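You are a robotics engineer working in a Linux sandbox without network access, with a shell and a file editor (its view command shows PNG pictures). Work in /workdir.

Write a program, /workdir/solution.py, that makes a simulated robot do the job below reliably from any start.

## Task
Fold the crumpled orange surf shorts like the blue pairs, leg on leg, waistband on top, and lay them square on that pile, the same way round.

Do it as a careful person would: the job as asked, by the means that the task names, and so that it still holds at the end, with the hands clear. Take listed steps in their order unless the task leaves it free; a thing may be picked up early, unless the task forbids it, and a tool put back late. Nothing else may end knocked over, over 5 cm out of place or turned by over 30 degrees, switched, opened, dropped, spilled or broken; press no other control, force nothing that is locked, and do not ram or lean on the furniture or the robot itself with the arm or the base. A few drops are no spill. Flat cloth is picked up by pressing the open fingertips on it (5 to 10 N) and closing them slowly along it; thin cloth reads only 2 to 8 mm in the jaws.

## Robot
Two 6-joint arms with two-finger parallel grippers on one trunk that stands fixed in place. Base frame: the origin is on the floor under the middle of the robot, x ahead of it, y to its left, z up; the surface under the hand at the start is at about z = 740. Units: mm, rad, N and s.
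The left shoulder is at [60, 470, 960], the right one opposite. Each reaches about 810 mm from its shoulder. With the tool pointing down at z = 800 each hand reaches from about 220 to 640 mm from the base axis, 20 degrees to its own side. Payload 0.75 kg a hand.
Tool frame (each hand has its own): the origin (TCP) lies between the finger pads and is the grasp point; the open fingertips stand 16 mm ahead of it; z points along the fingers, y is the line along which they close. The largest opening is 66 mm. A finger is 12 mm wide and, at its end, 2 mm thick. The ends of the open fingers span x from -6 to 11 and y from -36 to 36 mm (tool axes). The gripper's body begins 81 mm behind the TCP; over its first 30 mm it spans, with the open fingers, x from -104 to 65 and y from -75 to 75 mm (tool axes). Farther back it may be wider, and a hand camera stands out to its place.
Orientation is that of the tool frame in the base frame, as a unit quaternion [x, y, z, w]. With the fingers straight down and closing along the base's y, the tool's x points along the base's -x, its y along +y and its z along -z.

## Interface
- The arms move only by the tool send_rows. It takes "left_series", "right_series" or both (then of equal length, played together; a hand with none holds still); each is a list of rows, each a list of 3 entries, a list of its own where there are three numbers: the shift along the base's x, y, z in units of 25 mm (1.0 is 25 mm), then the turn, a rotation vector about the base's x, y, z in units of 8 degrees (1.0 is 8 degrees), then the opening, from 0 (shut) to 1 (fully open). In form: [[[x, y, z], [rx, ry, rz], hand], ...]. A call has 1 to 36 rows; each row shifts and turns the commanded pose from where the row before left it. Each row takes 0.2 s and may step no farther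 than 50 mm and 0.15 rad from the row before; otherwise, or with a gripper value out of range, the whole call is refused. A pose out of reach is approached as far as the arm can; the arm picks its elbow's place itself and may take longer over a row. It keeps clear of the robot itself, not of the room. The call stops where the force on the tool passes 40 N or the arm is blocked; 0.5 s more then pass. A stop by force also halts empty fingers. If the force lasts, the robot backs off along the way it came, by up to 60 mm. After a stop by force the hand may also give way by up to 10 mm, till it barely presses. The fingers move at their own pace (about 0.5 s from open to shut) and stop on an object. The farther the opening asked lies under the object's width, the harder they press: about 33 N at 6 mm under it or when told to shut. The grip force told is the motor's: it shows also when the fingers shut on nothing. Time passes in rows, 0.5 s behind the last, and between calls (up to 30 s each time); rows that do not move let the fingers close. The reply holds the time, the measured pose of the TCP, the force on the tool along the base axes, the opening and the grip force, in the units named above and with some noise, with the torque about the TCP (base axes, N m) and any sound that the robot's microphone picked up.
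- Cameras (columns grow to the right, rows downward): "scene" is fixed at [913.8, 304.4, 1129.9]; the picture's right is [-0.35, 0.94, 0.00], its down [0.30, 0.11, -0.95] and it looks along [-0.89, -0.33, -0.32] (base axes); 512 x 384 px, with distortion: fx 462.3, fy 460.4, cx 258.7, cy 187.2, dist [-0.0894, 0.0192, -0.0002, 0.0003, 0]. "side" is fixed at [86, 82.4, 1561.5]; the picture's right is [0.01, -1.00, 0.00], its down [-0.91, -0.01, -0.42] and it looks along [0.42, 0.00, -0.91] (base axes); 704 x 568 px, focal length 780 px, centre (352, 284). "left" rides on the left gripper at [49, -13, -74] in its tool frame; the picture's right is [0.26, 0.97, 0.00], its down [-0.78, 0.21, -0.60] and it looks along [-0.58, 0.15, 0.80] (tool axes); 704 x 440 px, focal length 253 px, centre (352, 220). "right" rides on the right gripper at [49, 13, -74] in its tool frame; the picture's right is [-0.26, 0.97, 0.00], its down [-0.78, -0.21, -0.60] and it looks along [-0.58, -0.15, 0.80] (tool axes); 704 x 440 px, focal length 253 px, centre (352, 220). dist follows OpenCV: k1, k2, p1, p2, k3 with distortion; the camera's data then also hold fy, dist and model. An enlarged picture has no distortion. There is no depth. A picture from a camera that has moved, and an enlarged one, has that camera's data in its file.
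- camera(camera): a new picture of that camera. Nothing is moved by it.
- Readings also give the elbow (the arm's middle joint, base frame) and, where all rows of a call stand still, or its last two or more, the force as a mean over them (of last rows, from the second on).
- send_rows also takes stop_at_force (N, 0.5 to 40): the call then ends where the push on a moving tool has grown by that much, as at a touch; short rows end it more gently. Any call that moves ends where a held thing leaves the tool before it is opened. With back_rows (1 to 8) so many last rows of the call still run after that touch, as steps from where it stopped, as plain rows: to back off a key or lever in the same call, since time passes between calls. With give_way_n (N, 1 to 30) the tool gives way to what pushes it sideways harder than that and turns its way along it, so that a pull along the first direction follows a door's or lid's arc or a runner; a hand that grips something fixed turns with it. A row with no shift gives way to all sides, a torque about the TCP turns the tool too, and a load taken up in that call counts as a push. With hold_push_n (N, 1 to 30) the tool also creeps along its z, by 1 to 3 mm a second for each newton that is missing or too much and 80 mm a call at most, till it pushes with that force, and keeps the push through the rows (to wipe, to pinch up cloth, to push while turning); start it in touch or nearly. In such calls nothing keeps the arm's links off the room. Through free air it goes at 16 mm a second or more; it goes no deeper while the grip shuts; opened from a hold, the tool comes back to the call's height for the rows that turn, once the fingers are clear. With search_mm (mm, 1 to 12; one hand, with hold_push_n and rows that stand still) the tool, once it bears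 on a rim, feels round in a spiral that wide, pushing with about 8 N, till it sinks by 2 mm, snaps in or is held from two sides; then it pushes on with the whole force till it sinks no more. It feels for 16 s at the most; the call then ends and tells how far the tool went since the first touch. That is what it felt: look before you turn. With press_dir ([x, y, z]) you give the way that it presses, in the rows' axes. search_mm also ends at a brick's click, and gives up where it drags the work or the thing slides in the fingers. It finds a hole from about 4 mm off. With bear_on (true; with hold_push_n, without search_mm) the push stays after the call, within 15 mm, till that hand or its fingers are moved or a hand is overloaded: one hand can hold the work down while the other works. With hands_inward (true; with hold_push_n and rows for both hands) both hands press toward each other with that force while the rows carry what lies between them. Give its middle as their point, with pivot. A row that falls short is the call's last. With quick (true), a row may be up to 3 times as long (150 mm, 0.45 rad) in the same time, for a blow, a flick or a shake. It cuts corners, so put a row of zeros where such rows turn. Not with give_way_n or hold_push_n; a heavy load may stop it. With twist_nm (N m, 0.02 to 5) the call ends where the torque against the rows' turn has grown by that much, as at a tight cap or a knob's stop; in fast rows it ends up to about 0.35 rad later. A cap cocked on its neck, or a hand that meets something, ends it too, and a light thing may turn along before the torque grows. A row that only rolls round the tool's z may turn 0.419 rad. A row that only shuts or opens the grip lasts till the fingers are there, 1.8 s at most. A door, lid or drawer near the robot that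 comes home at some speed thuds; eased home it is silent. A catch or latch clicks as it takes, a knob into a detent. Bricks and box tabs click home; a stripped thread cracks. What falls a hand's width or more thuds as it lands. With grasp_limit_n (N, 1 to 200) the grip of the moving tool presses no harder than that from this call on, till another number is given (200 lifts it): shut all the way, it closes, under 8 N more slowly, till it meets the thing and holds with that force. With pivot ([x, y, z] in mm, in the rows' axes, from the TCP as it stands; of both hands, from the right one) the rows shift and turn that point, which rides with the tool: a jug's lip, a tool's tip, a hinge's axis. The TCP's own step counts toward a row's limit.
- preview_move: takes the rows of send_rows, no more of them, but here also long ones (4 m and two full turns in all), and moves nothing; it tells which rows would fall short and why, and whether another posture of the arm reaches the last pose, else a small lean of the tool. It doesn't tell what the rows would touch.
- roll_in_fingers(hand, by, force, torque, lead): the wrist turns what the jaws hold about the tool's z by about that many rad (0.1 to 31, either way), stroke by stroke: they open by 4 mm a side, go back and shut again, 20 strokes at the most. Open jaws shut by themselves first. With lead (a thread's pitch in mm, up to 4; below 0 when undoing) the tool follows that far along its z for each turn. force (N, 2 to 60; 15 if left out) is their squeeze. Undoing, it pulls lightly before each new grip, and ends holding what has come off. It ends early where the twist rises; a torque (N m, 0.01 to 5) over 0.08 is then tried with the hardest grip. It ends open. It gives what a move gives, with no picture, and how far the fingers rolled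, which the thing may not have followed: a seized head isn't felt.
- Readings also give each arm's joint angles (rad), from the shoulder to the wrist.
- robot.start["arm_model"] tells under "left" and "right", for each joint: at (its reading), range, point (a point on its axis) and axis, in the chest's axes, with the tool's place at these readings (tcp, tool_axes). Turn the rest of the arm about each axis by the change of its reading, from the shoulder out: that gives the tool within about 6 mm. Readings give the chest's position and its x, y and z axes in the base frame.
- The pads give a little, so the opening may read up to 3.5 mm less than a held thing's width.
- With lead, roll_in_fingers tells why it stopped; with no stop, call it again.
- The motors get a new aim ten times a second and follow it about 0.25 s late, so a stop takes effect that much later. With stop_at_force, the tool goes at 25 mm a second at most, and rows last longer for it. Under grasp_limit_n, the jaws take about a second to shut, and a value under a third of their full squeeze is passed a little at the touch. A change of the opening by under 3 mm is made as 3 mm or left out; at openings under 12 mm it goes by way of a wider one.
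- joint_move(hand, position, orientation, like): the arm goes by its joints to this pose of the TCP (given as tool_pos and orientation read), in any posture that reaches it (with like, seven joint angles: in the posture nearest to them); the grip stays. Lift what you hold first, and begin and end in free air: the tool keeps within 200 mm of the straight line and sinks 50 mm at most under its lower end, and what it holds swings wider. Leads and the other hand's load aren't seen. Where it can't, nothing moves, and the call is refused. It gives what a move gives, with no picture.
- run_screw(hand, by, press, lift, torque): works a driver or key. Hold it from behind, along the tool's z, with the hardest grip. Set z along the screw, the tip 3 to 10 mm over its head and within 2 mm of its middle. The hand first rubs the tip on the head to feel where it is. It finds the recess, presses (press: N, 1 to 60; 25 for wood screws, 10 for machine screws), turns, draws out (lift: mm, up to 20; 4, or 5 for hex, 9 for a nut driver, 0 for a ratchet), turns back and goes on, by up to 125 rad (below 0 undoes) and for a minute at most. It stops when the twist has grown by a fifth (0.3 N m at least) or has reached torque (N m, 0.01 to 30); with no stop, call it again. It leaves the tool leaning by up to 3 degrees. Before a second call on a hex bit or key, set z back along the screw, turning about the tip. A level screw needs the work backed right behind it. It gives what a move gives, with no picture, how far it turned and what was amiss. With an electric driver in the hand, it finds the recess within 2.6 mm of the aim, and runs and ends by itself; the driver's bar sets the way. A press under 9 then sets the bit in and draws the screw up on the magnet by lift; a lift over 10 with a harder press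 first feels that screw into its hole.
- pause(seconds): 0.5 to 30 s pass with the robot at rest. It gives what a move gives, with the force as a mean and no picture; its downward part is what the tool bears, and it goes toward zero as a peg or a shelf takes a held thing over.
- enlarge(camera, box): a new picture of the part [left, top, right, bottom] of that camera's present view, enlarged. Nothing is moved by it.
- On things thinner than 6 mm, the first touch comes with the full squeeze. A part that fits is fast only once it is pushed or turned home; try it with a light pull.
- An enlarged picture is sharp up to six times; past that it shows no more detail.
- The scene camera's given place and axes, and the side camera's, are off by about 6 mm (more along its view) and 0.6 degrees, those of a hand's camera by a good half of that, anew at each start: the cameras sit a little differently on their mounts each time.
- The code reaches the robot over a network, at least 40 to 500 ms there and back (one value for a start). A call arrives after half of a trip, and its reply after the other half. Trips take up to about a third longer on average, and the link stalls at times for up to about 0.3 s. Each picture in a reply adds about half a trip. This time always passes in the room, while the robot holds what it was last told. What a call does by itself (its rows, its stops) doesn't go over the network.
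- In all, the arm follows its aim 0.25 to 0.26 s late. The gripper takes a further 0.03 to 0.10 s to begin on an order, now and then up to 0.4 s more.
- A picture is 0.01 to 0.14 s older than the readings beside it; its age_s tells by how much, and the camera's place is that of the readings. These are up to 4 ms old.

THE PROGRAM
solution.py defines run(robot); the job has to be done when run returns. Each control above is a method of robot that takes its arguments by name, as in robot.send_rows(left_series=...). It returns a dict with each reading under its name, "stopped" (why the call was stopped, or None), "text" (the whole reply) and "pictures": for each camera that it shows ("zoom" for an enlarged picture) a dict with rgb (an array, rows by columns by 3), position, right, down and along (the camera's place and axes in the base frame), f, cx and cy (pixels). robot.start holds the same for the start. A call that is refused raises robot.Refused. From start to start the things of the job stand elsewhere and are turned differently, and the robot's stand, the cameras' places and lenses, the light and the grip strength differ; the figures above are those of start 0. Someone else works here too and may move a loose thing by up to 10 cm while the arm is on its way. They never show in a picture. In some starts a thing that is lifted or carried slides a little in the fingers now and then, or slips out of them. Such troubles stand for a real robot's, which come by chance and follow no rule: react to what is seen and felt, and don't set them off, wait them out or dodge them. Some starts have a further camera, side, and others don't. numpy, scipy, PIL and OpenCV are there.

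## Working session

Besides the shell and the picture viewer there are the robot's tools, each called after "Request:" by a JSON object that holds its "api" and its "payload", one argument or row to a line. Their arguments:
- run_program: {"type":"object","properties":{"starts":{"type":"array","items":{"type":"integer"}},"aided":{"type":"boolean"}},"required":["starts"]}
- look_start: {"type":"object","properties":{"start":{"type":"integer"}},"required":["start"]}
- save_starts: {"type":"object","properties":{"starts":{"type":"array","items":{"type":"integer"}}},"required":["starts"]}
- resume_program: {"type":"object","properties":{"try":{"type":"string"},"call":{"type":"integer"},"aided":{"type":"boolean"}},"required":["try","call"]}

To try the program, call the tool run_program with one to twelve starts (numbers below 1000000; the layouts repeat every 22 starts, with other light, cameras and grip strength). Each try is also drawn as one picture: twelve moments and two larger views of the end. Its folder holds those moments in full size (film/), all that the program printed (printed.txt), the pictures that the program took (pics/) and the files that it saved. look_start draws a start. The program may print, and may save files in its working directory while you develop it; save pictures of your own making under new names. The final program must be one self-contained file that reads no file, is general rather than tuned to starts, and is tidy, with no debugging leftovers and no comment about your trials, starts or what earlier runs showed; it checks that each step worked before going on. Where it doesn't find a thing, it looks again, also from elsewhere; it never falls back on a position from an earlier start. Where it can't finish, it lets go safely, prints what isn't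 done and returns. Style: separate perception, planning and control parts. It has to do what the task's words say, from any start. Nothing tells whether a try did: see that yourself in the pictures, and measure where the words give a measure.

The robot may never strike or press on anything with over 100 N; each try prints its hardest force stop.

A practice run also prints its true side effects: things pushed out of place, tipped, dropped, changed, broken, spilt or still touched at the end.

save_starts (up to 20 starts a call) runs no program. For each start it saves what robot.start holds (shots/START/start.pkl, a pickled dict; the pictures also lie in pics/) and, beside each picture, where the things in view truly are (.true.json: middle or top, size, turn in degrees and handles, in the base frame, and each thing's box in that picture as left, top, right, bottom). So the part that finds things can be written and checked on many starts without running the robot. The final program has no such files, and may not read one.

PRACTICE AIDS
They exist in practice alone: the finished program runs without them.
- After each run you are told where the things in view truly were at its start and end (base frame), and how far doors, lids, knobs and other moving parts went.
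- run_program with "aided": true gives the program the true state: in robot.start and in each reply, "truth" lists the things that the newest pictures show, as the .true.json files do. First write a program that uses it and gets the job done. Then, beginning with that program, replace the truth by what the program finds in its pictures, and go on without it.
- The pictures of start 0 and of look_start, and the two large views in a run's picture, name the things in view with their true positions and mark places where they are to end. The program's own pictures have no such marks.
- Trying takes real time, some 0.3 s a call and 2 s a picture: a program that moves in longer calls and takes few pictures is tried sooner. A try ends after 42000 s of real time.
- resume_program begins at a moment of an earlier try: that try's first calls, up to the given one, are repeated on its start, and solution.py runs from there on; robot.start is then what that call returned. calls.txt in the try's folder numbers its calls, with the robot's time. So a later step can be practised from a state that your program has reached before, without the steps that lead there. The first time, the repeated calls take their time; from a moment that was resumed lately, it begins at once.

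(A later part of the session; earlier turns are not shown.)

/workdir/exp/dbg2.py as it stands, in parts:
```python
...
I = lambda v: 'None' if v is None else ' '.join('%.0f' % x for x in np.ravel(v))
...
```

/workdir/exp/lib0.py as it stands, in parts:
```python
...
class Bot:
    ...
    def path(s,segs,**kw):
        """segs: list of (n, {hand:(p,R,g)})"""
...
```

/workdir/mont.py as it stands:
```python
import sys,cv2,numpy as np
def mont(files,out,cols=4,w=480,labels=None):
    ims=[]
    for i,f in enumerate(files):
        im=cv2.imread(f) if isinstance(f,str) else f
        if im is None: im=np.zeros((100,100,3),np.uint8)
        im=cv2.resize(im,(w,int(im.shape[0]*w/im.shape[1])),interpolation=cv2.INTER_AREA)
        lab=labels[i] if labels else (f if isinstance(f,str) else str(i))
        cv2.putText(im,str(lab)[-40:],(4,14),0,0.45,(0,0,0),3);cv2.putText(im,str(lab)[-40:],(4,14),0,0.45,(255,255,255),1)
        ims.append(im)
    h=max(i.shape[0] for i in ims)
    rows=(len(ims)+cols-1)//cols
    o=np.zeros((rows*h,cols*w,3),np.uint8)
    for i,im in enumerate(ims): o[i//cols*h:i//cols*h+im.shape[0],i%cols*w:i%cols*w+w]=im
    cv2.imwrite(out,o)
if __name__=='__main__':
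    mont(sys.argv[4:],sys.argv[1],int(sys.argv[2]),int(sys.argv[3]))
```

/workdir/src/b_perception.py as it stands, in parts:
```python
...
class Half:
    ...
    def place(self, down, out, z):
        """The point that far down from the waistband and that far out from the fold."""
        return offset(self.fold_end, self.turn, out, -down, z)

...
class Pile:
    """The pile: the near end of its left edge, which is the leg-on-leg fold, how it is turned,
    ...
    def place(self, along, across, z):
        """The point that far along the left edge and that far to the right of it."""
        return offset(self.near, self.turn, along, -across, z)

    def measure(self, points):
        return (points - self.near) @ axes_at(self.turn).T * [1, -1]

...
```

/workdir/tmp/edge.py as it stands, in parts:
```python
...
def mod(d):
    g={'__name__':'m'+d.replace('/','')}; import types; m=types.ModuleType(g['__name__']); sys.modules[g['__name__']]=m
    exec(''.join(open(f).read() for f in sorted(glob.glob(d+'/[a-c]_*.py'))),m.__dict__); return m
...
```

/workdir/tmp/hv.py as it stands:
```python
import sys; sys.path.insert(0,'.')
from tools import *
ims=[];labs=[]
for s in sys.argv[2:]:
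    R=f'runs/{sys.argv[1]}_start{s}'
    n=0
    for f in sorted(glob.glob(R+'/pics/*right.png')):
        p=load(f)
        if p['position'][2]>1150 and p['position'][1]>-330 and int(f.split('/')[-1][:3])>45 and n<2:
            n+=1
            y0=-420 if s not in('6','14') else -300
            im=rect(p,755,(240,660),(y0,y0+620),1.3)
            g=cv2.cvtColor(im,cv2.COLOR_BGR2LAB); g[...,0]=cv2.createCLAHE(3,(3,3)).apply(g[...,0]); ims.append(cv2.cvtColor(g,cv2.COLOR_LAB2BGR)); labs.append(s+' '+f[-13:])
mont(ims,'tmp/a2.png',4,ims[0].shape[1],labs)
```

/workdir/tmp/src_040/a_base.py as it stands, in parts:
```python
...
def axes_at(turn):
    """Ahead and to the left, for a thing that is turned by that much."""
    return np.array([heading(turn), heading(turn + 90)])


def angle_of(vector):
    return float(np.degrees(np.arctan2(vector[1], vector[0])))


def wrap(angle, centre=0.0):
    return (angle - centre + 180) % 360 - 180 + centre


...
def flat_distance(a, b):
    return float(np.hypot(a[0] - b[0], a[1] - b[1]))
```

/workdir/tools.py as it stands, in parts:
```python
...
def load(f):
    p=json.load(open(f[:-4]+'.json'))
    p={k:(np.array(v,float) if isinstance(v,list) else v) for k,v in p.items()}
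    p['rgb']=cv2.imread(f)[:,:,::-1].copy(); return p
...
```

```bash
cd /workdir && for d in runs/040_start*; do echo "== $d"; cat $d/printed.txt | cut -c1-1200; done; diff tmp/src_040/c_planning.py src/c_planning.py
```

```text
== runs/040_start23
variant 0; pile 294 -254 err 6 1, 6 -3, 1 -6; waist True 4.5/17; pinch lean 10 4.0/33 4.8/5; wipe z 762; draw 0 52; 
 half t92 turn -3 x 295 gap 393 W -6 185 O 474 302 side 494 | err N -14 12 W 4 10 O 467 285 , 464 297 dW 19 top 810; roll -1.4; pinch lean 1 7.2/6 8.5/33; span 188 3.5/33 7.8/32; laid 7.2/31; 
g 229 97 K 53 -18 t51 N 209 -214 L316; g 235 145 K 59 17 t52 N 214 -179 L276; g 219 184 K 58 41 t47 N 231 -141 L224; g 189 216 K 53 52 t38 N 251 -103 L176; g 139 226 K 45 38 t24 N 285 -67 L120; g 89 218 K 42 13 t11 N 305 -36 L68; g 50 207 K 41 -6 t-0 N 319 -5 L28; g 34 221 K 26 8 t-0 N 304 9 L8; 
 over -17 13 1 -14 hems 230 true -16 17 -2 -13 off | O 203 286, O 210 304, W 295 190, W 270 188, N 284 20 top 817 t 147.2; draw -2 -22; 
 over -17 11 1 -8 hems 227 true -23 18 -2 -6 off | O 203 288, O 207 311, W 296 190, W 269 189, N 284 20 top 817 t 155.1; The shorts lie folded on the pile.
== runs/040_start25
variant 0; pile 294 -204 err -0 3, -1 10, 9 -10; waist True 5.1/12; pinch lean 14 4.4/33 5.3/33; wipe z 762; draw 0 58; 
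 half t119 turn -3 x 298 gap 386 W 3 187 O 463 295 side 473 | err N -7 8 W 7 7 O 468 266 , 482 246 dW 12 top 813; roll 2.2; pinch lean 2 3.6/33 8.2/15; span 189 3.4/33 7.0/11; laid 6.8/11; 
g 227 100 K 38 -22 t49 N 210 -216 L328; g 237 146 K 49 5 t48 N 220 -183 L288; g 196 170 K 46 -4 t35 N 257 -151 L232; g 167 200 K 44 9 t27 N 271 -108 L172; g 123 212 K 40 9 t16 N 289 -64 L112; g 74 206 K 39 -6 t5 N 299 -27 L56; g 45 204 K 34 -7 t-1 N 309 -3 L24; g 30 220 K 17 10 t-0 N 293 11 L4; 
 over -10 9 3 -21 hems 236 true -8 3 -3 -34 off | O 187 283, O 209 271, W 277 191, W 269 189, N 279 18 top 816 t 186.8; draw -1 -29; 
 over -11 9 3 -20 hems 227 true -8 2 -3 -23 OK | O 188 294, O 210 282, W 277 191, W 269 189, N 279 17 top 816 t 195.8; The shorts lie folded on the pile.
== runs/040_start29
variant 0; pile 294 -254 err 7 -3, 7 -11, -5 -10; waist True 4.8/22; pinch lean 0 4.8/23 7.7/18; wipe z 762; draw 0 48; 
 half t91 turn -4 x 285 gap 386 W 9 182 O 489 312 side 497 | err N -12 15 W -2 5 O 469 293 , 476 269 dW 8 top 803; roll -4.6; pinch lean 5 3.8/25 8.3/14; span 186 3.8/26 8.0/13; laid 7.3/11; 
g 231 89 K 49 -4 t56 N 186 -204 L356; g 240 136 K 51 41 t57 N 184 -166 L324; g 255 186 K 72 96 t59 N 200 -117 L284; g 244 222 K 73 117 t54 N 220 -83 L236; g 196 239 K 59 97 t40 N 254 -64 L184; g 144 235 K 49 64 t27 N 270 -48 L132; g 97 221 K 44 29 t14 N 287 -31 L80; g 55 203 K 45 -1 t1 N 301 -6 L32; g 36 209 K 37 1 t-2 N 304 10 L16; g 29 216 K 29 9 t-2 N 296 16 L4; 
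 over -1 12 1 -3 hems 213 true -2 10 -6 -2 OK | O 167 315, O 190 302, W 284 192, W 270 199, N 288 28 top 816 t 141.5; The shorts lie folded on the pile.
== runs/040_start31
variant 0; pile 294 -154 err 2 10, 2 6, -1 2; draw 0 -94; waist True 4.9/21; pinch lean 4 4.9/22 3.5/33; wipe z 762; draw 0 45; 
 half t114 turn -4 x 294 gap 392 W -2 182 O 460 293 side 475 | err N -3 16 W -0 13 O 449 278 , 481 257 dW 12 top 806; roll -1.1; pinch lean 18 3.5/33 8.1/30; span 173 3.5/33 7.0/27; laid 4.6/33; 
g 216 94 K 37 -17 t54 N 178 -210 L364; g 230 139 K 44 28 t58 N 170 -176 L336; g 240 190 K 57 89 t63 N 168 -125 L312; g 259 238 K 74 147 t66 N 174 -73 L268; g 216 259 K 54 135 t52 N 209 -63 L208; g 166 264 K 37 107 t37 N 248 -53 L152; g 115 256 K 27 80 t24 N 273 -28 L100; g 68 238 K 22 49 t12 N 281 -4 L52; g 44 223 K 21 32 t5 N 284 11 L24; g 28 211 K 23 20 t-0 N 289 22 L4; 
 over 4 9 -8 1 hems 222 true 4 4 -14 0 OK | O 168 317, O 220 295, W 260 207, W 271 204, N 282 29 top 817 t 171.9; The shorts lie folded on the pile.
== runs/040_start33
variant 0; pile 294 -254 err 2 1, 1 4, 4 -6; waist True 5.6/3; pinch lean 12 5.6/4 6.5/16; wipe z 762; draw 0 63; 
 half t85 turn -2 x 294 gap 394 W 7 187 O 467 297 side 473 | err N -5 6 W 5 -1 O 466 283 , 470 254 dW 12 top 799; roll -1.3; pinch lean 1 10.2/32 7.8/30; span 192 9.9/31 7.4/28; laid 7.4/28; 
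g 230 100 K 41 -20 t50 N 206 -216 L328; g 234 145 K 47 12 t49 N 211 -180 L288; g 218 186 K 47 36 t45 N 226 -140 L232; g 199 222 K 44 60 t39 N 237 -99 L184; g 151 237 K 37 46 t25 N 272 -66 L128; g 100 233 K 35 24 t13 N 295 -36 L72; g 63 223 K 34 8 t3 N 308 -7 L32; g 40 220 K 32 3 t-2 N 307 12 L12; g 35 224 K 27 7 t-2 N 302 16 L4; 
 over -13 11 -1 -5 hems 218 true -16 10 -2 -4 OK | O 181 313, O 198 298, W 283 198, W 271 195, N 288 20 top 816 t 133.6; The shorts lie folded on the pile.
== runs/040_start35
variant 0; pile 344 -204 err 3 -1, 3 -4, -2 -10; draw -18 -163; waist True 4.8/29; pinch lean 0 4.8/29 6.0/25; wipe z 762; 
 half t123 turn -7 x 349 gap 371 W -15 191 O 467 297 side 493 | err N -17 15 W 5 23 O 428 258 , 456 278 dW 13 top 816; roll -4.0; pinch lean 22 4.1/10 8.4/14; span 208 3.8/10 7.2/11; laid 7.2/10; 
g 242 117 K 50 3 t48 N 227 -195 L308; g 229 156 K 47 25 t44 N 240 -161 L260; g 212 196 K 47 49 t40 N 249 -120 L208; g 179 225 K 43 54 t30 N 268 -76 L156; g 130 231 K 37 34 t17 N 282 -42 L96; g 80 222 K 37 6 t4 N 292 -10 L48; g 57 217 K 37 -4 t-3 N 299 10 L20; g 45 224 K 29 2 t-5 N 308 25 L8; 
 over -16 20 12 -36 hems 237 true -13 33 6 -28 off | O 154 279, O 219 283, W 275 200, W 281 215, N 311 35 top 824 t 184.7; draw -4 -44; 
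 over -10 19 9 -18 hems 237 true -8 34 3 -17 off | O 155 284, O 220 300, W 278 205, W 283 220, N 312 40 top 818 t 193.3; draw -2 -26; 
 over -10 18 9 -17 hems 238 true -8 34 3 -16 off | O 154 284, O 220 301, W 278 205, W 283 220, N 312 40 top 818 t 201.8; LET GO; Not done: the shorts lie folded on the pile, but differ from it: far edge by 18 mm
== runs/040_start36
variant 0; pile 294 -254 err 5 0, 5 -5, -2 -10; draw 11 -120; waist True 3.8/26; pinch lean 0 3.8/27 8.4/22; wipe z 762; draw 0 61; 
 half t94 turn -5 x 293 gap 387 W -10 186 O 469 299 side 491 | err N -9 7 W -0 15 O 466 283 , 473 252 dW 8 top 805; roll -2.7; pinch lean 3 3.4/32 7.3/21; span 205 3.4/32 6.8/20; laid 6.6/18; 
g 240 106 K 72 -17 t45 N 243 -188 L300; g 200 126 K 58 -33 t32 N 271 -166 L244; g 173 161 K 61 -21 t24 N 282 -118 L192; g 131 170 K 62 -32 t10 N 303 -74 L128; g 86 171 K 62 -40 t-1 N 303 -36 L76; g 56 201 K 35 -11 t-1 N 293 -5 L32; g 40 218 K 17 7 t-1 N 275 11 L8; 
 over -11 1 4 -25 hems 229 true -10 -9 -0 -33 off | O 204 284, O 221 268, W 255 201, W 266 189, N 269 12 top 814 t 137.8; draw -3 -33; 
 over -7 2 2 -14 hems 227 true -7 -6 -1 -22 OK | O 199 290, O 221 282, W 252 211, W 264 202, N 272 25 top 814 t 145.1; draw -2 -21; 
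 over -8 0 2 -15 hems 228 true -7 -6 -1 -22 OK | O 199 291, O 221 282, W 252 211, W 264 202, N 272 25 top 814 t 152.2; The shorts lie folded on the pile.
== runs/040_start37
variant 0; pile 294 -254 err 5 -1, 5 -5, -1 -7; waist True 3.2/30; pinch lean 0 3.2/30 5.3/20; wipe z 762; draw 0 51; 
 half t91 turn -5 x 301 gap 380 W 7 189 O 482 307 side 489 | err N -13 23 W 4 6 O 470 279 , 483 272 dW 18 top 808; roll -3.8; pinch lean 4 3.5/33 7.4/18; span 199 3.4/33 6.7/16; laid 6.6/16; 
g 237 103 K 57 -14 t49 N 178 -188 L316; g 221 139 K 54 -5 t49 N 198 -169 L284; g 204 177 K 61 23 t46 N 214 -133 L224; g 179 211 K 52 43 t38 N 226 -95 L168; g 130 224 K 46 33 t24 N 250 -57 L120; g 80 219 K 43 9 t11 N 270 -35 L68; g 40 207 K 42 -9 t0 N 284 -10 L32; g 24 222 K 25 5 t1 N 265 2 L12; g 18 227 K 19 11 t1 N 259 5 L4; 
 over 7 -14 1 -10 hems 211 true 14 -27 -7 -9 off | O 160 308, O 188 307, W 247 200, W 249 179, N 251 14 top 818 t 144.3; draw -2 -18; 
 over 8 -16 0 -7 hems 208 true 15 -26 -7 -6 off | O 159 311, O 187 310, W 247 201, W 249 180, N 252 15 top 818 t 151.9; The shorts lie folded on the pile.
== runs/040_start41
variant 0; pile 294 -154 err 4 7, 4 8, 6 -4; draw 0 -118; waist True 4.0/28; pinch lean 6 4.0/28 2.8/33; wipe z 762; draw 0 60; 
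 half t110 turn -2 x 293 gap 385 W -2 185 O 455 290 side 468 | err N -8 9 W 5 10 O 444 242 , 448 215 dW 18 top 813; roll 0.3; pinch lean 20 11.2/31 7.8/25; span 186 10.5/28 7.4/25; laid 7.4/24; 
g 224 102 K 44 -17 t47 N 224 -212 L312; g 231 148 K 47 11 t47 N 226 -178 L276; g 210 189 K 46 31 t40 N 240 -134 L220; g 177 217 K 40 42 t32 N 261 -96 L160; g 134 233 K 33 41 t21 N 286 -59 L108; g 84 227 K 29 24 t10 N 300 -23 L60; g 49 215 K 26 11 t2 N 305 1 L20; g 36 214 K 23 8 t-1 N 302 13 L8; 
 over -14 23 2 -27 hems 238 true -16 15 -4 -35 off | O 173 267, O 218 261, W 283 196, W 285 188, N 291 21 top 816 t 163.4; draw -2 -35; 
 over -13 27 0 -16 hems 233 true -16 16 -4 -34 off | O 170 282, O 217 283, W 285 200, W 286 192, N 291 24 top 816 t 171.2; draw -2 -24; 
 over -13 26 -0 -15 hems 234 true -16 16 -5 -31 off | O 171 284, O 217 286, W 285 201, W 286 193, N 291 25 top 816 t 179.1; LET GO; Not done: the shorts lie folded on the pile, but differ from it: far edge by 26 mm
== runs/040_start43
variant 0; pile 294 -204 err 9 3, 9 -8, -6 -9; draw 0 -86; waist True 3.8/27; pinch lean 2 3.8/26 4.6/5; wipe z 762; draw 0 60; 
 half t92 turn -3 x 280 gap 393 W 3 191 O 485 309 side 496 | err N -18 12 W 1 1 O 450 285 , 473 276 dW 14 top 808; roll -3.9; pinch lean 6 8.6/25 10.1/25; span 191 7.6/22 6.6/16; laid 6.4/14; 
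g 233 101 K 53 -3 t48 N 231 -198 L308; g 242 149 K 65 35 t47 N 246 -157 L260; g 203 172 K 57 21 t34 N 280 -129 L208; g 154 184 K 53 -3 t18 N 312 -89 L148; g 105 175 K 58 -31 t4 N 324 -50 L92; g 65 185 K 47 -31 t-3 N 311 -19 L52; g 43 205 K 25 -13 t-3 N 313 3 L24; g 29 220 K 9 -0 t-3 N 305 18 L4; 
 over 5 12 5 -9 hems 213 true 8 10 2 -18 OK | O 154 299, O 193 284, W 284 196, W 268 196, N 286 28 top 817 t 137.5; draw -2 -17; 
 over 8 8 5 -9 hems 205 true 1 10 2 -18 OK | O 154 299, O 194 290, W 284 196, W 269 196, N 286 28 top 817 t 144.4; The shorts lie folded on the pile.
== runs/040_start50
variant 0; pile 294 -254 err -5 1, -6 13, 10 -7; waist True 4.3/31; pinch lean 0 4.3/31 6.1/18; wipe z 762; 
 half t108 turn -3 x 292 gap 363 W -2 188 O 453 288 side 466 | err N -13 13 W 4 19 O 443 247 , 455 225 dW 13 top 809; wipe z 762; 
 half t125 turn -2 x 294 gap 357 W -2 188 O 451 287 side 463 | err N -13 11 W 3 21 O 446 243 , 461 218 dW 11 top 808; wipe z 762; draw 0 48; 
 half t148 turn -3 x 293 gap 387 W -3 188 O 459 293 side 474 | err N -8 16 W 5 20 O 461 255 , 485 223 dW 12 top 800; roll 2.3; pinch lean 2 4.0/33 7.6/24; span 180 3.6/33 6.5/22; laid 6.1/19; 
g 218 101 K 32 -25 t48 N 193 -202 L328; g 222 149 K 27 4 t46 N 196 -169 L284; g 226 200 K 37 55 t46 N 203 -118 L232; g 202 236 K 38 70 t38 N 227 -77 L184; g 151 247 K 31 54 t24 N 262 -48 L124; g 101 237 K 28 30 t11 N 283 -21 L68; g 64 221 K 30 11 t2 N 288 1 L28; g 43 219 K 26 5 t-3 N 285 17 L8; 
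 over -18 13 7 -23 hems 229 true -23 4 -12 -29 off | O 217 275, O 250 249, W 276 201, W 273 199, N 282 22 top 817 t 203.9; draw -1 -31; 
 over -19 12 6 -22 hems 232 true -24 4 -13 -25 off | O 218 279, O 250 253, W 277 202, W 273 200, N 282 23 top 817 t 211.8; The shorts lie folded on the pile.
== runs/040_start52
variant 0; pile 294 -254 err 6 3, 6 3, 5 -10; waist True 4.2/18; pinch lean 13 3.6/31 4.5/31; wipe z 762; draw 0 66; 
 half t86 turn -2 x 282 gap 388 W 10 186 O 476 303 side 480 | err N -24 11 W -3 3 O 472 278 , 470 274 dW 17 top 802; roll -0.1; pinch lean 0 7.2/22 6.9/21; span 195 3.3/31 6.6/21; laid 6.3/20; 
g 234 100 K 53 -4 t56 N 192 -206 L332; g 242 144 K 56 31 t58 N 185 -175 L300; g 253 191 K 68 80 t59 N 192 -128 L268; g 225 220 K 60 83 t50 N 217 -105 L216; g 175 238 K 47 68 t35 N 251 -77 L164; g 124 237 K 39 42 t21 N 277 -51 L108; g 76 225 K 36 18 t9 N 292 -21 L56; g 48 217 K 36 6 t1 N 294 1 L24; g 34 218 K 31 6 t-1 N 296 11 L8; g 30 222 K 28 9 t-1 N 293 14 L4; 
 over -6 13 -3 -2 hems 203 true -9 14 -14 0 OK | O 179 299, O 183 313, W 292 203, W 267 199, N 291 37 top 818 t 138.7; The shorts lie folded on the pile.
248,249c248,249
< FOLD_AT = 256.0  # the fold across the hips: how far down from the waistband,
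< HIP_AT = 277.0  # and how far from the band's outer end the right hand takes it
---
> FOLD_AT = 254.0  # the fold across the hips: how far down from the waistband,
> HIP_AT = 278.0  # and how far from the band's outer end the right hand takes it
281c281
< LAY_ALONG = 88.0
---
> LAY_ALONG = 80.0
310,313c310,312
< PULL = 228.0
< FULL_BEND, SWING_BEND = 50.0, 70.0
< SWING_RADIUS = 228.0
< PACKET_LENGTH = 270.0
---
> PULL = 224.0
> FULL_BEND, SWING_BEND = 44.0, 66.0
> SWING_RADIUS = 226.0
319c318
<     """The folded shorts in tow: the grip, their near left corner and their turn."""
---
>     """The folded shorts in tow: the grip, and the near and far ends of their left edge."""
323c322
<     turn: float
---
>     far: np.ndarray
327c326,327
<         return cls(grip, offset(grip, turn, -30, span + 18, 0), turn)
---
>         near = offset(grip, turn, -30, span + 18, 0)
>         return cls(grip, near, near + FOLD_AT * heading(turn))
330,331c330,336
<     def far(self):
<         return self.near + PACKET_LENGTH * heading(self.turn)
---
>     def turn(self):
>         return angle_of(self.far - self.near)
> 
>     def placed(self, grip, near):
>         """With the grip and the near corner there; the far corner turns along with them."""
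>         swing = angle_of(near - grip) - angle_of(self.near - self.grip)
>         return Packet(grip, near, near + (self.far - self.near)[:2] @ axes_at(swing))
337,338c342
<         near = grip + np.exp(swing / 1800) * (self.near - self.grip)[:2] @ axes_at(swing)
<         return Packet(grip, near, self.turn + swing)
---
>         return self.placed(grip, grip + np.exp(swing / 1200) * (self.near - self.grip)[:2] @ axes_at(swing))
341c345
<         """Put right by the grip as read, and by the left corners where they fit the shorts' shape."""
---
>         """Put right by the grip as read, and by the corners where they fit the shorts' shape."""
343,346c347,350
<             return Packet(grip, self.near + grip - self.grip, self.turn)
<         if far is None or not 215 < flat_distance(near, far) < 330:
<             return Packet(grip, near, self.turn + wrap(angle_of(near - grip) - angle_of(self.near - self.grip)))
<         return Packet(grip, near, angle_of(far - near))
---
>             return self.placed(grip, self.near + grip - self.grip)
>         if far is None or not 205 < flat_distance(near, far) < 320:
>             return self.placed(grip, near)
>         return Packet(grip, near, far)
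349,350c353
<         """How far the corners are from their places, each in units of what will do. The shorts
<         are a little smaller than the pile, so these places lie inside its edges."""
---
>         """How far the corners are from their places on the pile, each in units of what will do."""
352c355
<         return np.array([(near[0] - 13) / 10, (grip[0] - 30) / 10, (near[1] - 9) / 6, (far[1] - 11) / 6])
---
>         return np.array([(grip[0] - 28) / 9, (far[0] - 270) / 9, (near[1] - 12) / 6, (far[1] - 14) / 6])
376c379
<                          bounds=([0, 0, 0, FULL_BEND, 0], [200, 300, 350, 88, 100])).x
---
>                          bounds=([0, 0, 0, FULL_BEND, 0], [200, 300, 350, 84, 100])).x
```

```bash
cd /workdir && cat tools.py tmp/edge.py hv.py | cut -c1-260; for s in 0 22 44 6 28 50 13 35 57 19 41; do for d in runs/03[5-9]_start$s runs/04*_start$s; do [ -f $d/printed.txt ] && echo "$d $(grep -o 'pile [0-9]* -[0-9]* err [^;]*' $d/printed.txt | head -1) | $(grep -o 'err N [-0-9]* [-0-9]* W [-0-9]* [-0-9]*' $d/printed.txt | head -1)"; done; done
```

```text
import numpy as np, cv2, json, glob, pickle
from mont import mont
np.set_printoptions(suppress=True,precision=1,linewidth=200)
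def load(f):
    p=json.load(open(f[:-4]+'.json'))
    p={k:(np.array(v,float) if isinstance(v,list) else v) for k,v in p.items()}
    p['rgb']=cv2.imread(f)[:,:,::-1].copy(); return p
def proj(p,P):
    d=np.asarray(P,float)-p['position']; z=d@p['along']; z=np.where(z>1,z,np.nan); x=d@p['right']/z; y=d@p['down']/z
    if 'dist' in p:
        k=p['dist']; r=x*x+y*y; s=1+k[0]*r+k[1]*r*r; x,y=x*s,y*s
    return np.stack([p['cx']+p['f']*x,p['cy']+p.get('fy',p['f'])*y],-1)
def rect(p,z=742,x=(150,950),y=(-750,750),s=1.0,grid=True):
    X,Y=np.meshgrid(np.arange(x[1],x[0],-s),np.arange(y[1],y[0],-s),indexing='ij')
    uv=np.nan_to_num(proj(p,np.stack([X,Y,np.full_like(X,z)],-1)),nan=-10).astype(np.float32)
    im=cv2.remap(p['rgb'],uv[...,0]-.5,uv[...,1]-.5,cv2.INTER_CUBIC)[:,:,::-1].copy()
    if grid: im=drawgrid(im,x,y,s)
    return im
def drawgrid(im,x,y,s):
    for gx in range(int(np.ceil(x[0]/100))*100,x[1],100):
        for gy in range(int(np.ceil(y[0]/100))*100,y[1],100):
            cv2.drawMarker(im,(int((y[1]-gy)/s),int((x[1]-gx)/s)),(255,255,255),cv2.MARKER_CROSS,5)
        cv2.putText(im,str(gx),(2,int((x[1]-gx)/s)+4),0,.4,(255,255,0),1)
    for gy in range(int(np.ceil(y[0]/100))*100,y[1],100): cv2.putText(im,str(gy),(int((y[1]-gy)/s)-12,im.shape[0]-4),0,.4,(255,255,0),1)
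    return im
def ray(p,u,v):
    d=p['along']+p['right']*(u-p['cx'])/p['f']+p['down']*(v-p['cy'])/p.get('fy',p['f']); return d/np.linalg.norm(d)
def tri(*obs):
    A=np.zeros((3,3));b=np.zeros(3)
    for p,u,v in obs:
        d=ray(p,u,v); M=np.eye(3)-np.outer(d,d); A+=M; b+=M@p['position']
    x=np.linalg.solve(A,b); return x,[round(float(np.linalg.norm(np.cross(x-p['position'],ray(p,u,v)))),1) for p,u,v in obs]
import sys; sys.path.insert(0,'.')
from tools import *
import os,re,random
def mod(d):
    g={'__name__':'m'+d.replace('/','')}; import types; m=types.ModuleType(g['__name__']); sys.modules[g['__name__']]=m
    exec(''.join(open(f).read() for f in sorted(glob.glob(d+'/[a-c]_*.py'))),m.__dict__); return m
if __name__=='__main__':
  N,O=mod('src'),mod('tmp/src_037'); out=[]; n=0
  for R in sorted(glob.glob('runs/03[78]_start*')):
    a=re.search(r'pile (\S+) \S+ err (\S+)',open(R+'/printed.txt').read()); x=float(a[1])+float(a[2])
    for f in sorted(glob.glob(R+'/pics/*left.png')+glob.glob(R+'/pics/*right.png'))[14:]:
        p=load(f)
        if p['position'][0]>420: continue
        n+=1; a=N.View(p,edge=x-42).patches(N.orange); b=O.View(p,edge=x-60).patches(O.orange,752)
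        big=lambda l:l==1+np.bincount(l.ravel(),minlength=2)[1:].argmax()
        A,B=big(a),big(b)
        if B.sum()>3000 or A.sum()>3000: out.append(((A^B).sum(),f,A,B,a>0))
  out.sort(key=lambda r:-r[0]); print(n,[r[0] for r in out[:60]]); ims=[]
  for d,f,A,B,a in out[:20]:
    im=cv2.imread(f); im[a&~A]=(0,255,255); im[A&~B]=(0,255,0); im[B&~A]=(255,0,255); ims.append(im)
  mont(ims,'tmp/a1.png',4,400,[r[1][5:].replace('/pics','') for r in out[:20]])
"""hv.py RUN cols n starts: wide views of the half"""
import sys
from tools import *
ims=[];labs=[]
for s in sys.argv[4:]:
    R=f'runs/{sys.argv[1]}_start{s}'
    n=0; y0=None
    for f in sorted(glob.glob(R+'/pics/*right.png')):
        p=load(f)
        if p['position'][2]>1150 and p['position'][1]>-230 and int(f.split('/')[-1][:3])>45 and n<int(sys.argv[3]):
            n+=1
            if y0 is None: y0=int(p['position'][1])-270; x0=int(p['position'][0])+95
            im=rect(p,755,(x0,x0+420),(y0,y0+620),1.35)
            g=cv2.cvtColor(im,cv2.COLOR_BGR2LAB); g[...,0]=cv2.createCLAHE(3,(3,3)).apply(g[...,0]); ims.append(cv2.cvtColor(g,cv2.COLOR_LAB2BGR)); labs.append(s+' '+f[-13:-10])
mont(ims,'tmp/a2.png',int(sys.argv[2]),ims[0].shape[1],labs)
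runs/039_start22 pile 294 -254 err 0 -0, -0 -2, 1 1 | err N -13 8 W 5 8
runs/041_start44 pile 294 -254 err -1 1, -1 1, -1 3 | err N -16 12 W 3 9
runs/036_start6 pile 294 -254 err -12 10, 1 9, 10 -7 | 
runs/037_start6 pile 294 -254 err -12 10, 0 9, 10 -7 | err N -20 17 W -1 19
runs/038_start6 pile 294 -254 err -12 9, 0 9, 10 -7 | err N -26 11 W -6 28
runs/039_start28 pile 294 -254 err -14 11, -3 10, 8 -7 | err N -11 15 W 1 21
runs/040_start50 pile 294 -254 err -5 1, -6 13, 10 -7 | err N -13 13 W 4 19
runs/041_start50 pile 294 -254 err -5 1, -6 12, 10 -6 | err N -16 18 W 7 18
runs/036_start13 pile 344 -204 err 8 8, 2 -1, -1 -8 | 
runs/037_start13 pile 344 -204 err 8 8, 1 -2, -1 -8 | 
runs/038_start13 pile 344 -204 err 8 8, 0 -2, -1 -8 | err N -16 18 W 7 21
runs/040_start35 pile 344 -204 err 3 -1, 3 -4, -2 -10 | err N -17 15 W 5 23
runs/041_start35 pile 344 -204 err 3 -1, 3 -4, -2 -10 | err N -21 19 W 5 25
runs/041_start57 pile 344 -204 err 6 0, 6 -4, 0 -9 | err N -12 14 W 11 29
runs/036_start19 pile 294 -154 err 1 20, 5 7, 6 -5 | 
runs/037_start19 pile 294 -154 err 1 20, 5 7, 6 -5 | err N -1 6 W 9 5
runs/038_start19 pile 294 -154 err 1 20, 4 7, 7 -5 | err N -8 10 W 6 6
runs/040_start41 pile 294 -154 err 4 7, 4 8, 6 -4 | err N -8 9 W 5 10
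runs/041_start41 pile 294 -154 err 4 7, 4 8, 6 -4 | err N -7 8 W 6 8
```

```bash
cd /workdir && cat > tmp/widel.py <<'E'
import sys; sys.path.insert(0,'.'); sys.path.insert(0,'tmp')
from tools import *
def wide_file(R):
    for f in sorted(glob.glob(R+'/pics/*right.png')):
        p=json.load(open(f[:-4]+'.json'))
        if p['position'][2]>1150 and p['position'][1]>-230 and int(f.split('/')[-1][:3])>45: return f
if __name__=='__main__':
    Rs=['040_start35','041_start35','041_start57','040_start50','040_start31','040_start29']
    fs=[wide_file('runs/'+r) for r in Rs]; print(fs, load(fs[0])['position'])
    mont([cv2.imread(f) for f in fs],'tmp/a2.png',2,704,Rs)
E
python tmp/widel.py; for r in 038 039 040 041; do python - <<E
import sys; sys.path.insert(0,'tmp'); sys.path.insert(0,'.')
from widel import *
print('$r',[R[14:] for R in sorted(glob.glob('runs/${r}_start*')) if wide_file(R)])
E
done
```

```text
['runs/040_start35/pics/093_right.png', 'runs/041_start35/pics/098_right.png', 'runs/041_start57/pics/094_right.png', 'runs/040_start50/pics/095_right.png', 'runs/040_start31/pics/091_right.png', 'runs/040_start29/pics/082_right.png'] [ 177.6 -105.  1286.2]
038 ['1', '11', '13', '14', '15', '18', '19', '21', '3', '6', '7', '9']
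039 ['18', '20', '22', '24', '26', '27', '28', '30', '32', '34', '38', '39']
040 ['23', '25', '29', '31', '33', '35', '36', '37', '41', '43', '50', '52']
041 ['35', '41', '44', '46', '48', '50', '54', '56', '57', '60', '61', '64']
```

View /workdir/tmp/a2.png

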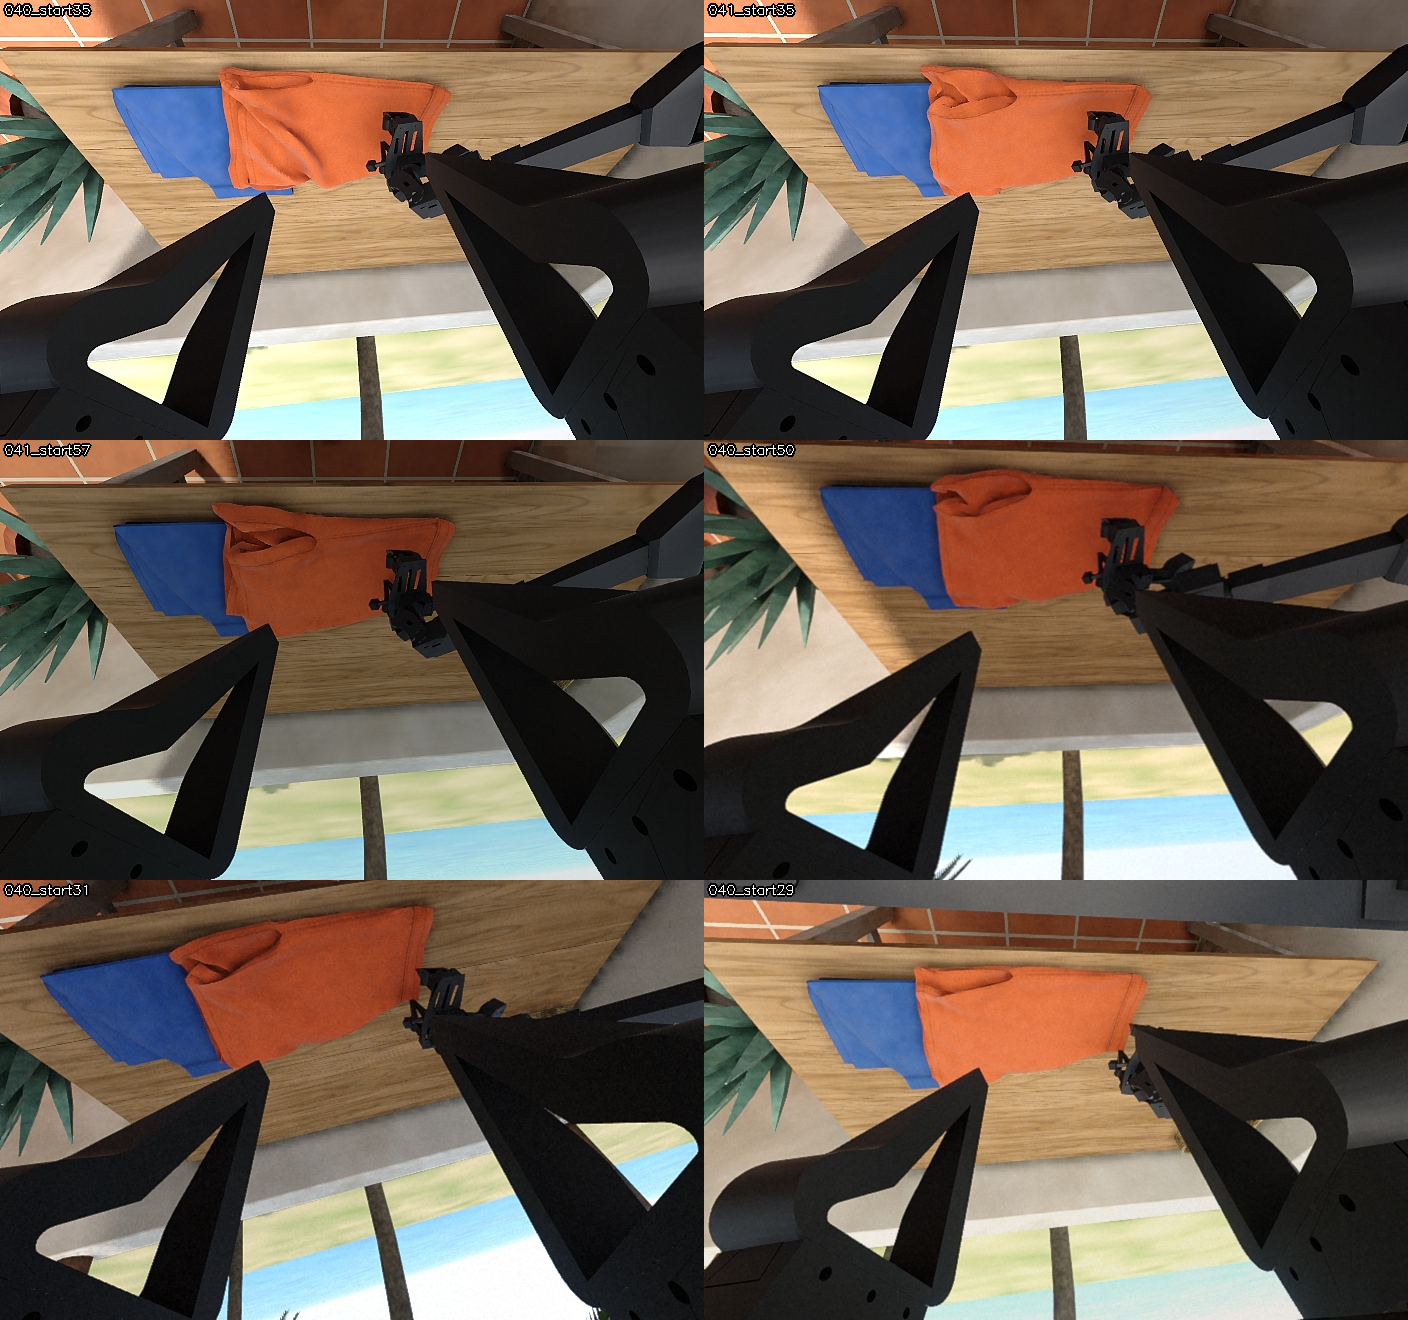

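```bash
cd /workdir && cat > tmp/fit7.py <<'E'
import sys,re,glob; sys.path.insert(0,'.'); sys.path.insert(0,'tmp')
from edge import mod
import numpy as np
from scipy.optimize import least_squares
M=mod('src'); pile=M.Pile(np.array([0.,0,764]),0.,np.zeros(3)); I=lambda v:' '.join('%4.0f'%x for x in np.ravel(v))
R={}
for d in sorted(sum([glob.glob(g) for g in sys.argv[1:]],[])):
    st=[np.array(m,float) for m in re.findall(r'g (-?\d+) (-?\d+) K (-?\d+) (-?\d+) t(-?\d+) N (-?\d+) (-?\d+)',open(d+'/printed.txt').read())]
    if len(st)>4 and abs(st[-1][4])<8: R[d[5:]]=st
def towed(s,goal,P):
    g0,k,t=s
    for i in range(4):
        g=g0+(goal-g0)/(4-i); d=M.flat_distance(g0,g); bend=M.wrap(t+P[0]-M.angle_of(g-g0))
        f=lambda b:-np.degrees(d/P[1])*np.clip(np.sin(np.radians(min(b,90)))/np.sin(np.radians(P[2])),-1,1)
        sw=f(bend+f(bend)/2)
        k=g+np.exp(sw*P[3]/1000)*(k-g0)[:2]@M.axes_at(sw*(1+P[4])); g0=g; t=t+sw
    return g0,k,t
def sim(st,P,first=1,horizon=99):
    out=[]
    for a in ([first] if horizon>50 else range(first,len(st)-1)):
        r=st[a]; s=(pile.place(*r[:2],805),pile.place(*r[2:4],0),r[4])
        for r in st[a+1:a+1+horizon]:
            s=towed(s,pile.place(*r[:2],805),P); out.append([*(pile.measure(s[1])-r[2:4]),(s[2]-r[4])*3])
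    return np.array(out)
if __name__=='__main__':
  print(len(R))
  for hz in (99,2):
    r=least_squares(lambda P:np.concatenate([sim(st,P,1,hz).ravel() for st in R.values()]),[223,225,55,.5,0],x_scale=[3,10,5,.3,.02]); print(hz,r.x.round(2),np.sqrt(np.mean(r.fun**2)))
    if hz==99: P=r.x
  for first in (0,1,2,3,4,5):
    E=np.array([sim(st,P,first)[-1] for st in R.values() if len(st)>first+1]); print('from',first,'end err mean',I(E.mean(0)),'sd',I(E.std(0)))
  # reading of the packet's shape against its turn
  rows=np.array([[r[4],*(M.axes_at(r[4])[:,:2]@((r[:2]-r[2:4])*[1,-1])),np.hypot(*(r[5:7]-r[2:4])),r[6],i] for st in R.values() for i,r in enumerate(st)])
  for lo,hi in ((40,70),(30,40),(20,30),(10,20),(4,10),(0,4),(-9,0)):
    q=rows[(rows[:,0]>=lo)&(rows[:,0]<hi)&(rows[:,5]>0)]; print(lo,hi,len(q),'grip',I(q[:,1:3].mean(0)),'sd',I(q[:,1:3].std(0)),'len',I([q[:,3].mean(),q[:,3].std()]),'N across',I([q[:,4].mean()]))
E
python tmp/fit7.py 'runs/039_*' 'runs/04[01]_*'
```

```text
21
99 [225.4 225.5  63.1   1.4   0. ] 11.197258089822233
2 [225.3 223.2  62.5   1.    0. ] 5.72970711085023
from 0 end err mean   -4   10   -1 sd   17    9   14
from 1 end err mean    2    3   -2 sd   17   10   13
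from 2 end err mean    5    5   -1 sd   14   11   12
from 3 end err mean    5    5   -3 sd   12    9   10
from 4 end err mean    5    5   -5 sd    8    7    7
from 5 end err mean    4    3   -3 sd    4    5    5
40 70 43 grip   19 -217 sd   13   10 len  251   11 N across -139
30 40 19 grip   21 -215 sd   11    8 len  255   13 N across  -97
20 30 17 grip   18 -210 sd    9    9 len  258   14 N across  -65
10 20 19 grip   19 -209 sd   11    7 len  261   12 N across  -39
4 10 17 grip   16 -207 sd    8    6 len  263   10 N across  -16
0 4 19 grip   10 -209 sd    8    7 len  264   16 N across    0
-9 0 23 grip   19 -211 sd    9    5 len  266   13 N across   10
```

```bash
cd /workdir && cat > tmp/simtow3.py <<'E'
import sys,time; sys.path.insert(0,'.'); sys.path.insert(0,'tmp')
import os; os.environ['OMP_NUM_THREADS']='1'; os.environ['OPENBLAS_NUM_THREADS']='1'
import numpy as np, cmath, math
from scipy.optimize import least_squares
from multiprocessing import Pool
I=lambda v:' '.join('%5.1f'%x for x in np.ravel(v)); rad=math.radians
# complex plane: along + i*left
def rate(b,F): return max(-1,min(1,math.sin(rad(min(b,90)))/math.sin(rad(F))))
def turn(s): return math.degrees(cmath.phase(s[2]-s[1]))
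def towed(s,d,b):
    sw=-d/225*rate(b,63); g=s[0]+d*np.sinc(sw/2/math.pi)*cmath.exp(1j*(rad(turn(s)+225-b)+sw/2)); r=cmath.exp(1j*sw)
    k=g+math.exp(math.degrees(sw)/1000)*(s[1]-s[0])*r
    return g,k,k+(s[2]-s[1])*r
def true_tow(s,goal,P,noise):
    d=abs(goal-s[0]); b=(turn(s)+P[0]-math.degrees(cmath.phase(goal-s[0]))+180)%360-180
    f=lambda b:-d/P[1]*(rate(b,P[2])+noise*(1 if b<60 else .4)); sw=f(b+math.degrees(f(b))/2); r=cmath.exp(1j*sw)
    k=goal+math.exp(math.degrees(sw)*P[3])*(s[1]-s[0])*r
    return goal,k,k+(s[2]-s[1])*r
def misses(s): return np.array([(s[0].real-29)/9,(s[2].real-272)/9,(-s[1].imag-12)/6,(-s[2].imag-14)/6])
def plan(s,B2,lo,res,wa,wb,nb,pb):
    def st(aim,pull,b1,swing,b2,last,b3): return (aim,B2),(pull,b1),(swing,b2),(last,b3)
    def costs(v):
        e=s
        for q in st(*v): e=towed(e,*q)
        return [*misses(e),v[0]/wa,v[2]/wb,(v[4]-B2)/15,(v[5]-res*max(0,turn(s)))/15,v[6]/wb]
    best=least_squares(costs,[10,40,0,60,B2,1,0],x_scale=[4,4,2,4,2,4,2],bounds=([0,0,-nb,0,lo,0,-nb],[200,300,pb,350,84,100,pb])).x; way=[s]
    for d,b in st(*best):
        c=round(d/4)
        for _ in range(c): way.append(towed(way[-1],d/c,b))
    return way
def first(way):
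    last=min(len(way)-1,int(np.clip(.6*len(way),6,13))); return way[last:0:-4][::-1]
def trial(a):
    A0,*opt=a; rng=np.random.default_rng(1); E=[];N=[]
    for n in range(90):
        t=50+rng.normal()*3; e=cmath.exp(1j*rad(t)); K=complex(A0+rng.normal()*11,17+rng.normal()*9); g=K+e*complex(22+rng.normal()*9,-212-rng.normal()*7); s=(g,K,K+e*(264+rng.normal()*9))
        P=(225+rng.normal()*8,225+rng.normal()*9,63+rng.normal()*6,(1+rng.normal())/1000); r2=np.random.default_rng(n); z=lambda sd:complex(*r2.normal(size=2)*sd)
        for k in range(12):
            p=(s[0],s[1]+z(2.5),s[2]+z(3)+(s[2]-s[1])*(r2.normal()*.02-turn(s)/1000)); way=plan(p,*opt)
            if np.sum(misses(p)**2)-np.sum(misses(way[-1])**2)<1: break
            nz=r2.normal()*.13
            for q in first(way): s=true_tow(s,q[0],P,nz)
        m=misses(s)*[9,9,6,6]; E.append([(m[0]+m[1])/2,m[2],m[3]]); N.append(k)
    E=np.array(E); return '%-38s mean %s sd %s worst %s bad %d n %.1f'%(a,I(E.mean(0)),I(E.std(0)),I(np.abs(E).max(0)),np.sum((np.abs(E)>[12,14,14]).any(1)),np.mean(N))
if __name__=='__main__':
    C=eval(sys.argv[1])
    for r in Pool(2).imap(trial,C): print(r,flush=True)
E
time python tmp/simtow3.py "[(A0,70,lo,res,120,wb,nb,pb) for A0 in (38,52) for lo,res,wb,nb,pb in ((60,.4,12,.1,.1),(60,.4,12,35,.1),(60,.4,25,35,.1),(60,.4,25,35,20),(30,.4,25,35,20),(60,.7,25,35,20),(60,.15,25,35,20))]"
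```

```text
(38, 70, 60, 0.4, 120, 12, 0.1, 0.1)   mean   3.6   3.2   5.8 sd  10.5   5.0   8.3 worst  34.8  25.7  32.4 bad 32 n 7.7
(38, 70, 60, 0.4, 120, 12, 35, 0.1)    mean   5.2   2.9   6.1 sd   9.8   5.0   8.1 worst  32.7  26.7  34.3 bad 34 n 7.8
(38, 70, 60, 0.4, 120, 25, 35, 0.1)    mean   6.6   3.2   6.9 sd   8.5   4.9   8.3 worst  24.2  29.2  36.4 bad 35 n 8.1
(38, 70, 60, 0.4, 120, 25, 35, 20)     mean   6.5   3.3   6.8 sd   8.3   4.9   8.2 worst  24.2  29.2  36.4 bad 33 n 8.1
(38, 70, 30, 0.4, 120, 25, 35, 20)     mean   6.3   3.3   6.7 sd   9.1   5.0   8.5 worst  31.2  29.2  36.4 bad 34 n 8.1
(38, 70, 60, 0.7, 120, 25, 35, 20)     mean   7.4   3.0   7.2 sd   9.3   4.5   8.4 worst  28.3  27.5  37.7 bad 37 n 8.4
(38, 70, 60, 0.15, 120, 25, 35, 20)    mean   3.8   3.0   5.1 sd   8.5   4.7   8.1 worst  18.8  28.6  35.6 bad 28 n 7.8
(52, 70, 60, 0.4, 120, 12, 0.1, 0.1)   mean   5.3   1.5   5.0 sd   7.8   4.0   7.9 worst  24.9  19.6  34.0 bad 23 n 7.5
(52, 70, 60, 0.4, 120, 12, 35, 0.1)    mean   5.8   1.7   5.2 sd   7.3   3.8   7.8 worst  25.6  19.5  34.3 bad 22 n 7.5
(52, 70, 60, 0.4, 120, 25, 35, 0.1)    mean   5.9   1.9   5.7 sd   7.2   3.6   7.7 worst  26.7  16.0  35.9 bad 19 n 7.7
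(52, 70, 60, 0.4, 120, 25, 35, 20)     mean   6.1   1.8   5.6 sd   7.2   3.6   7.7 worst  26.7  15.9  35.9 bad 21 n 7.7
(52, 70, 30, 0.4, 120, 25, 35, 20)     mean   6.0   1.8   5.6 sd   7.3   3.6   7.7 worst  26.7  15.9  35.9 bad 21 n 7.7
(52, 70, 60, 0.7, 120, 25, 35, 20)     mean   7.7   2.2   6.9 sd   7.8   3.8   8.0 worst  30.1  17.6  34.0 bad 31 n 8.1
(52, 70, 60, 0.15, 120, 25, 35, 20)    mean   3.0   2.0   4.3 sd   8.1   3.8   7.0 worst  21.0  17.2  29.5 bad 15 n 7.5
real	1m26.770s
user	2m43.728s
sys	0m0.148s
```

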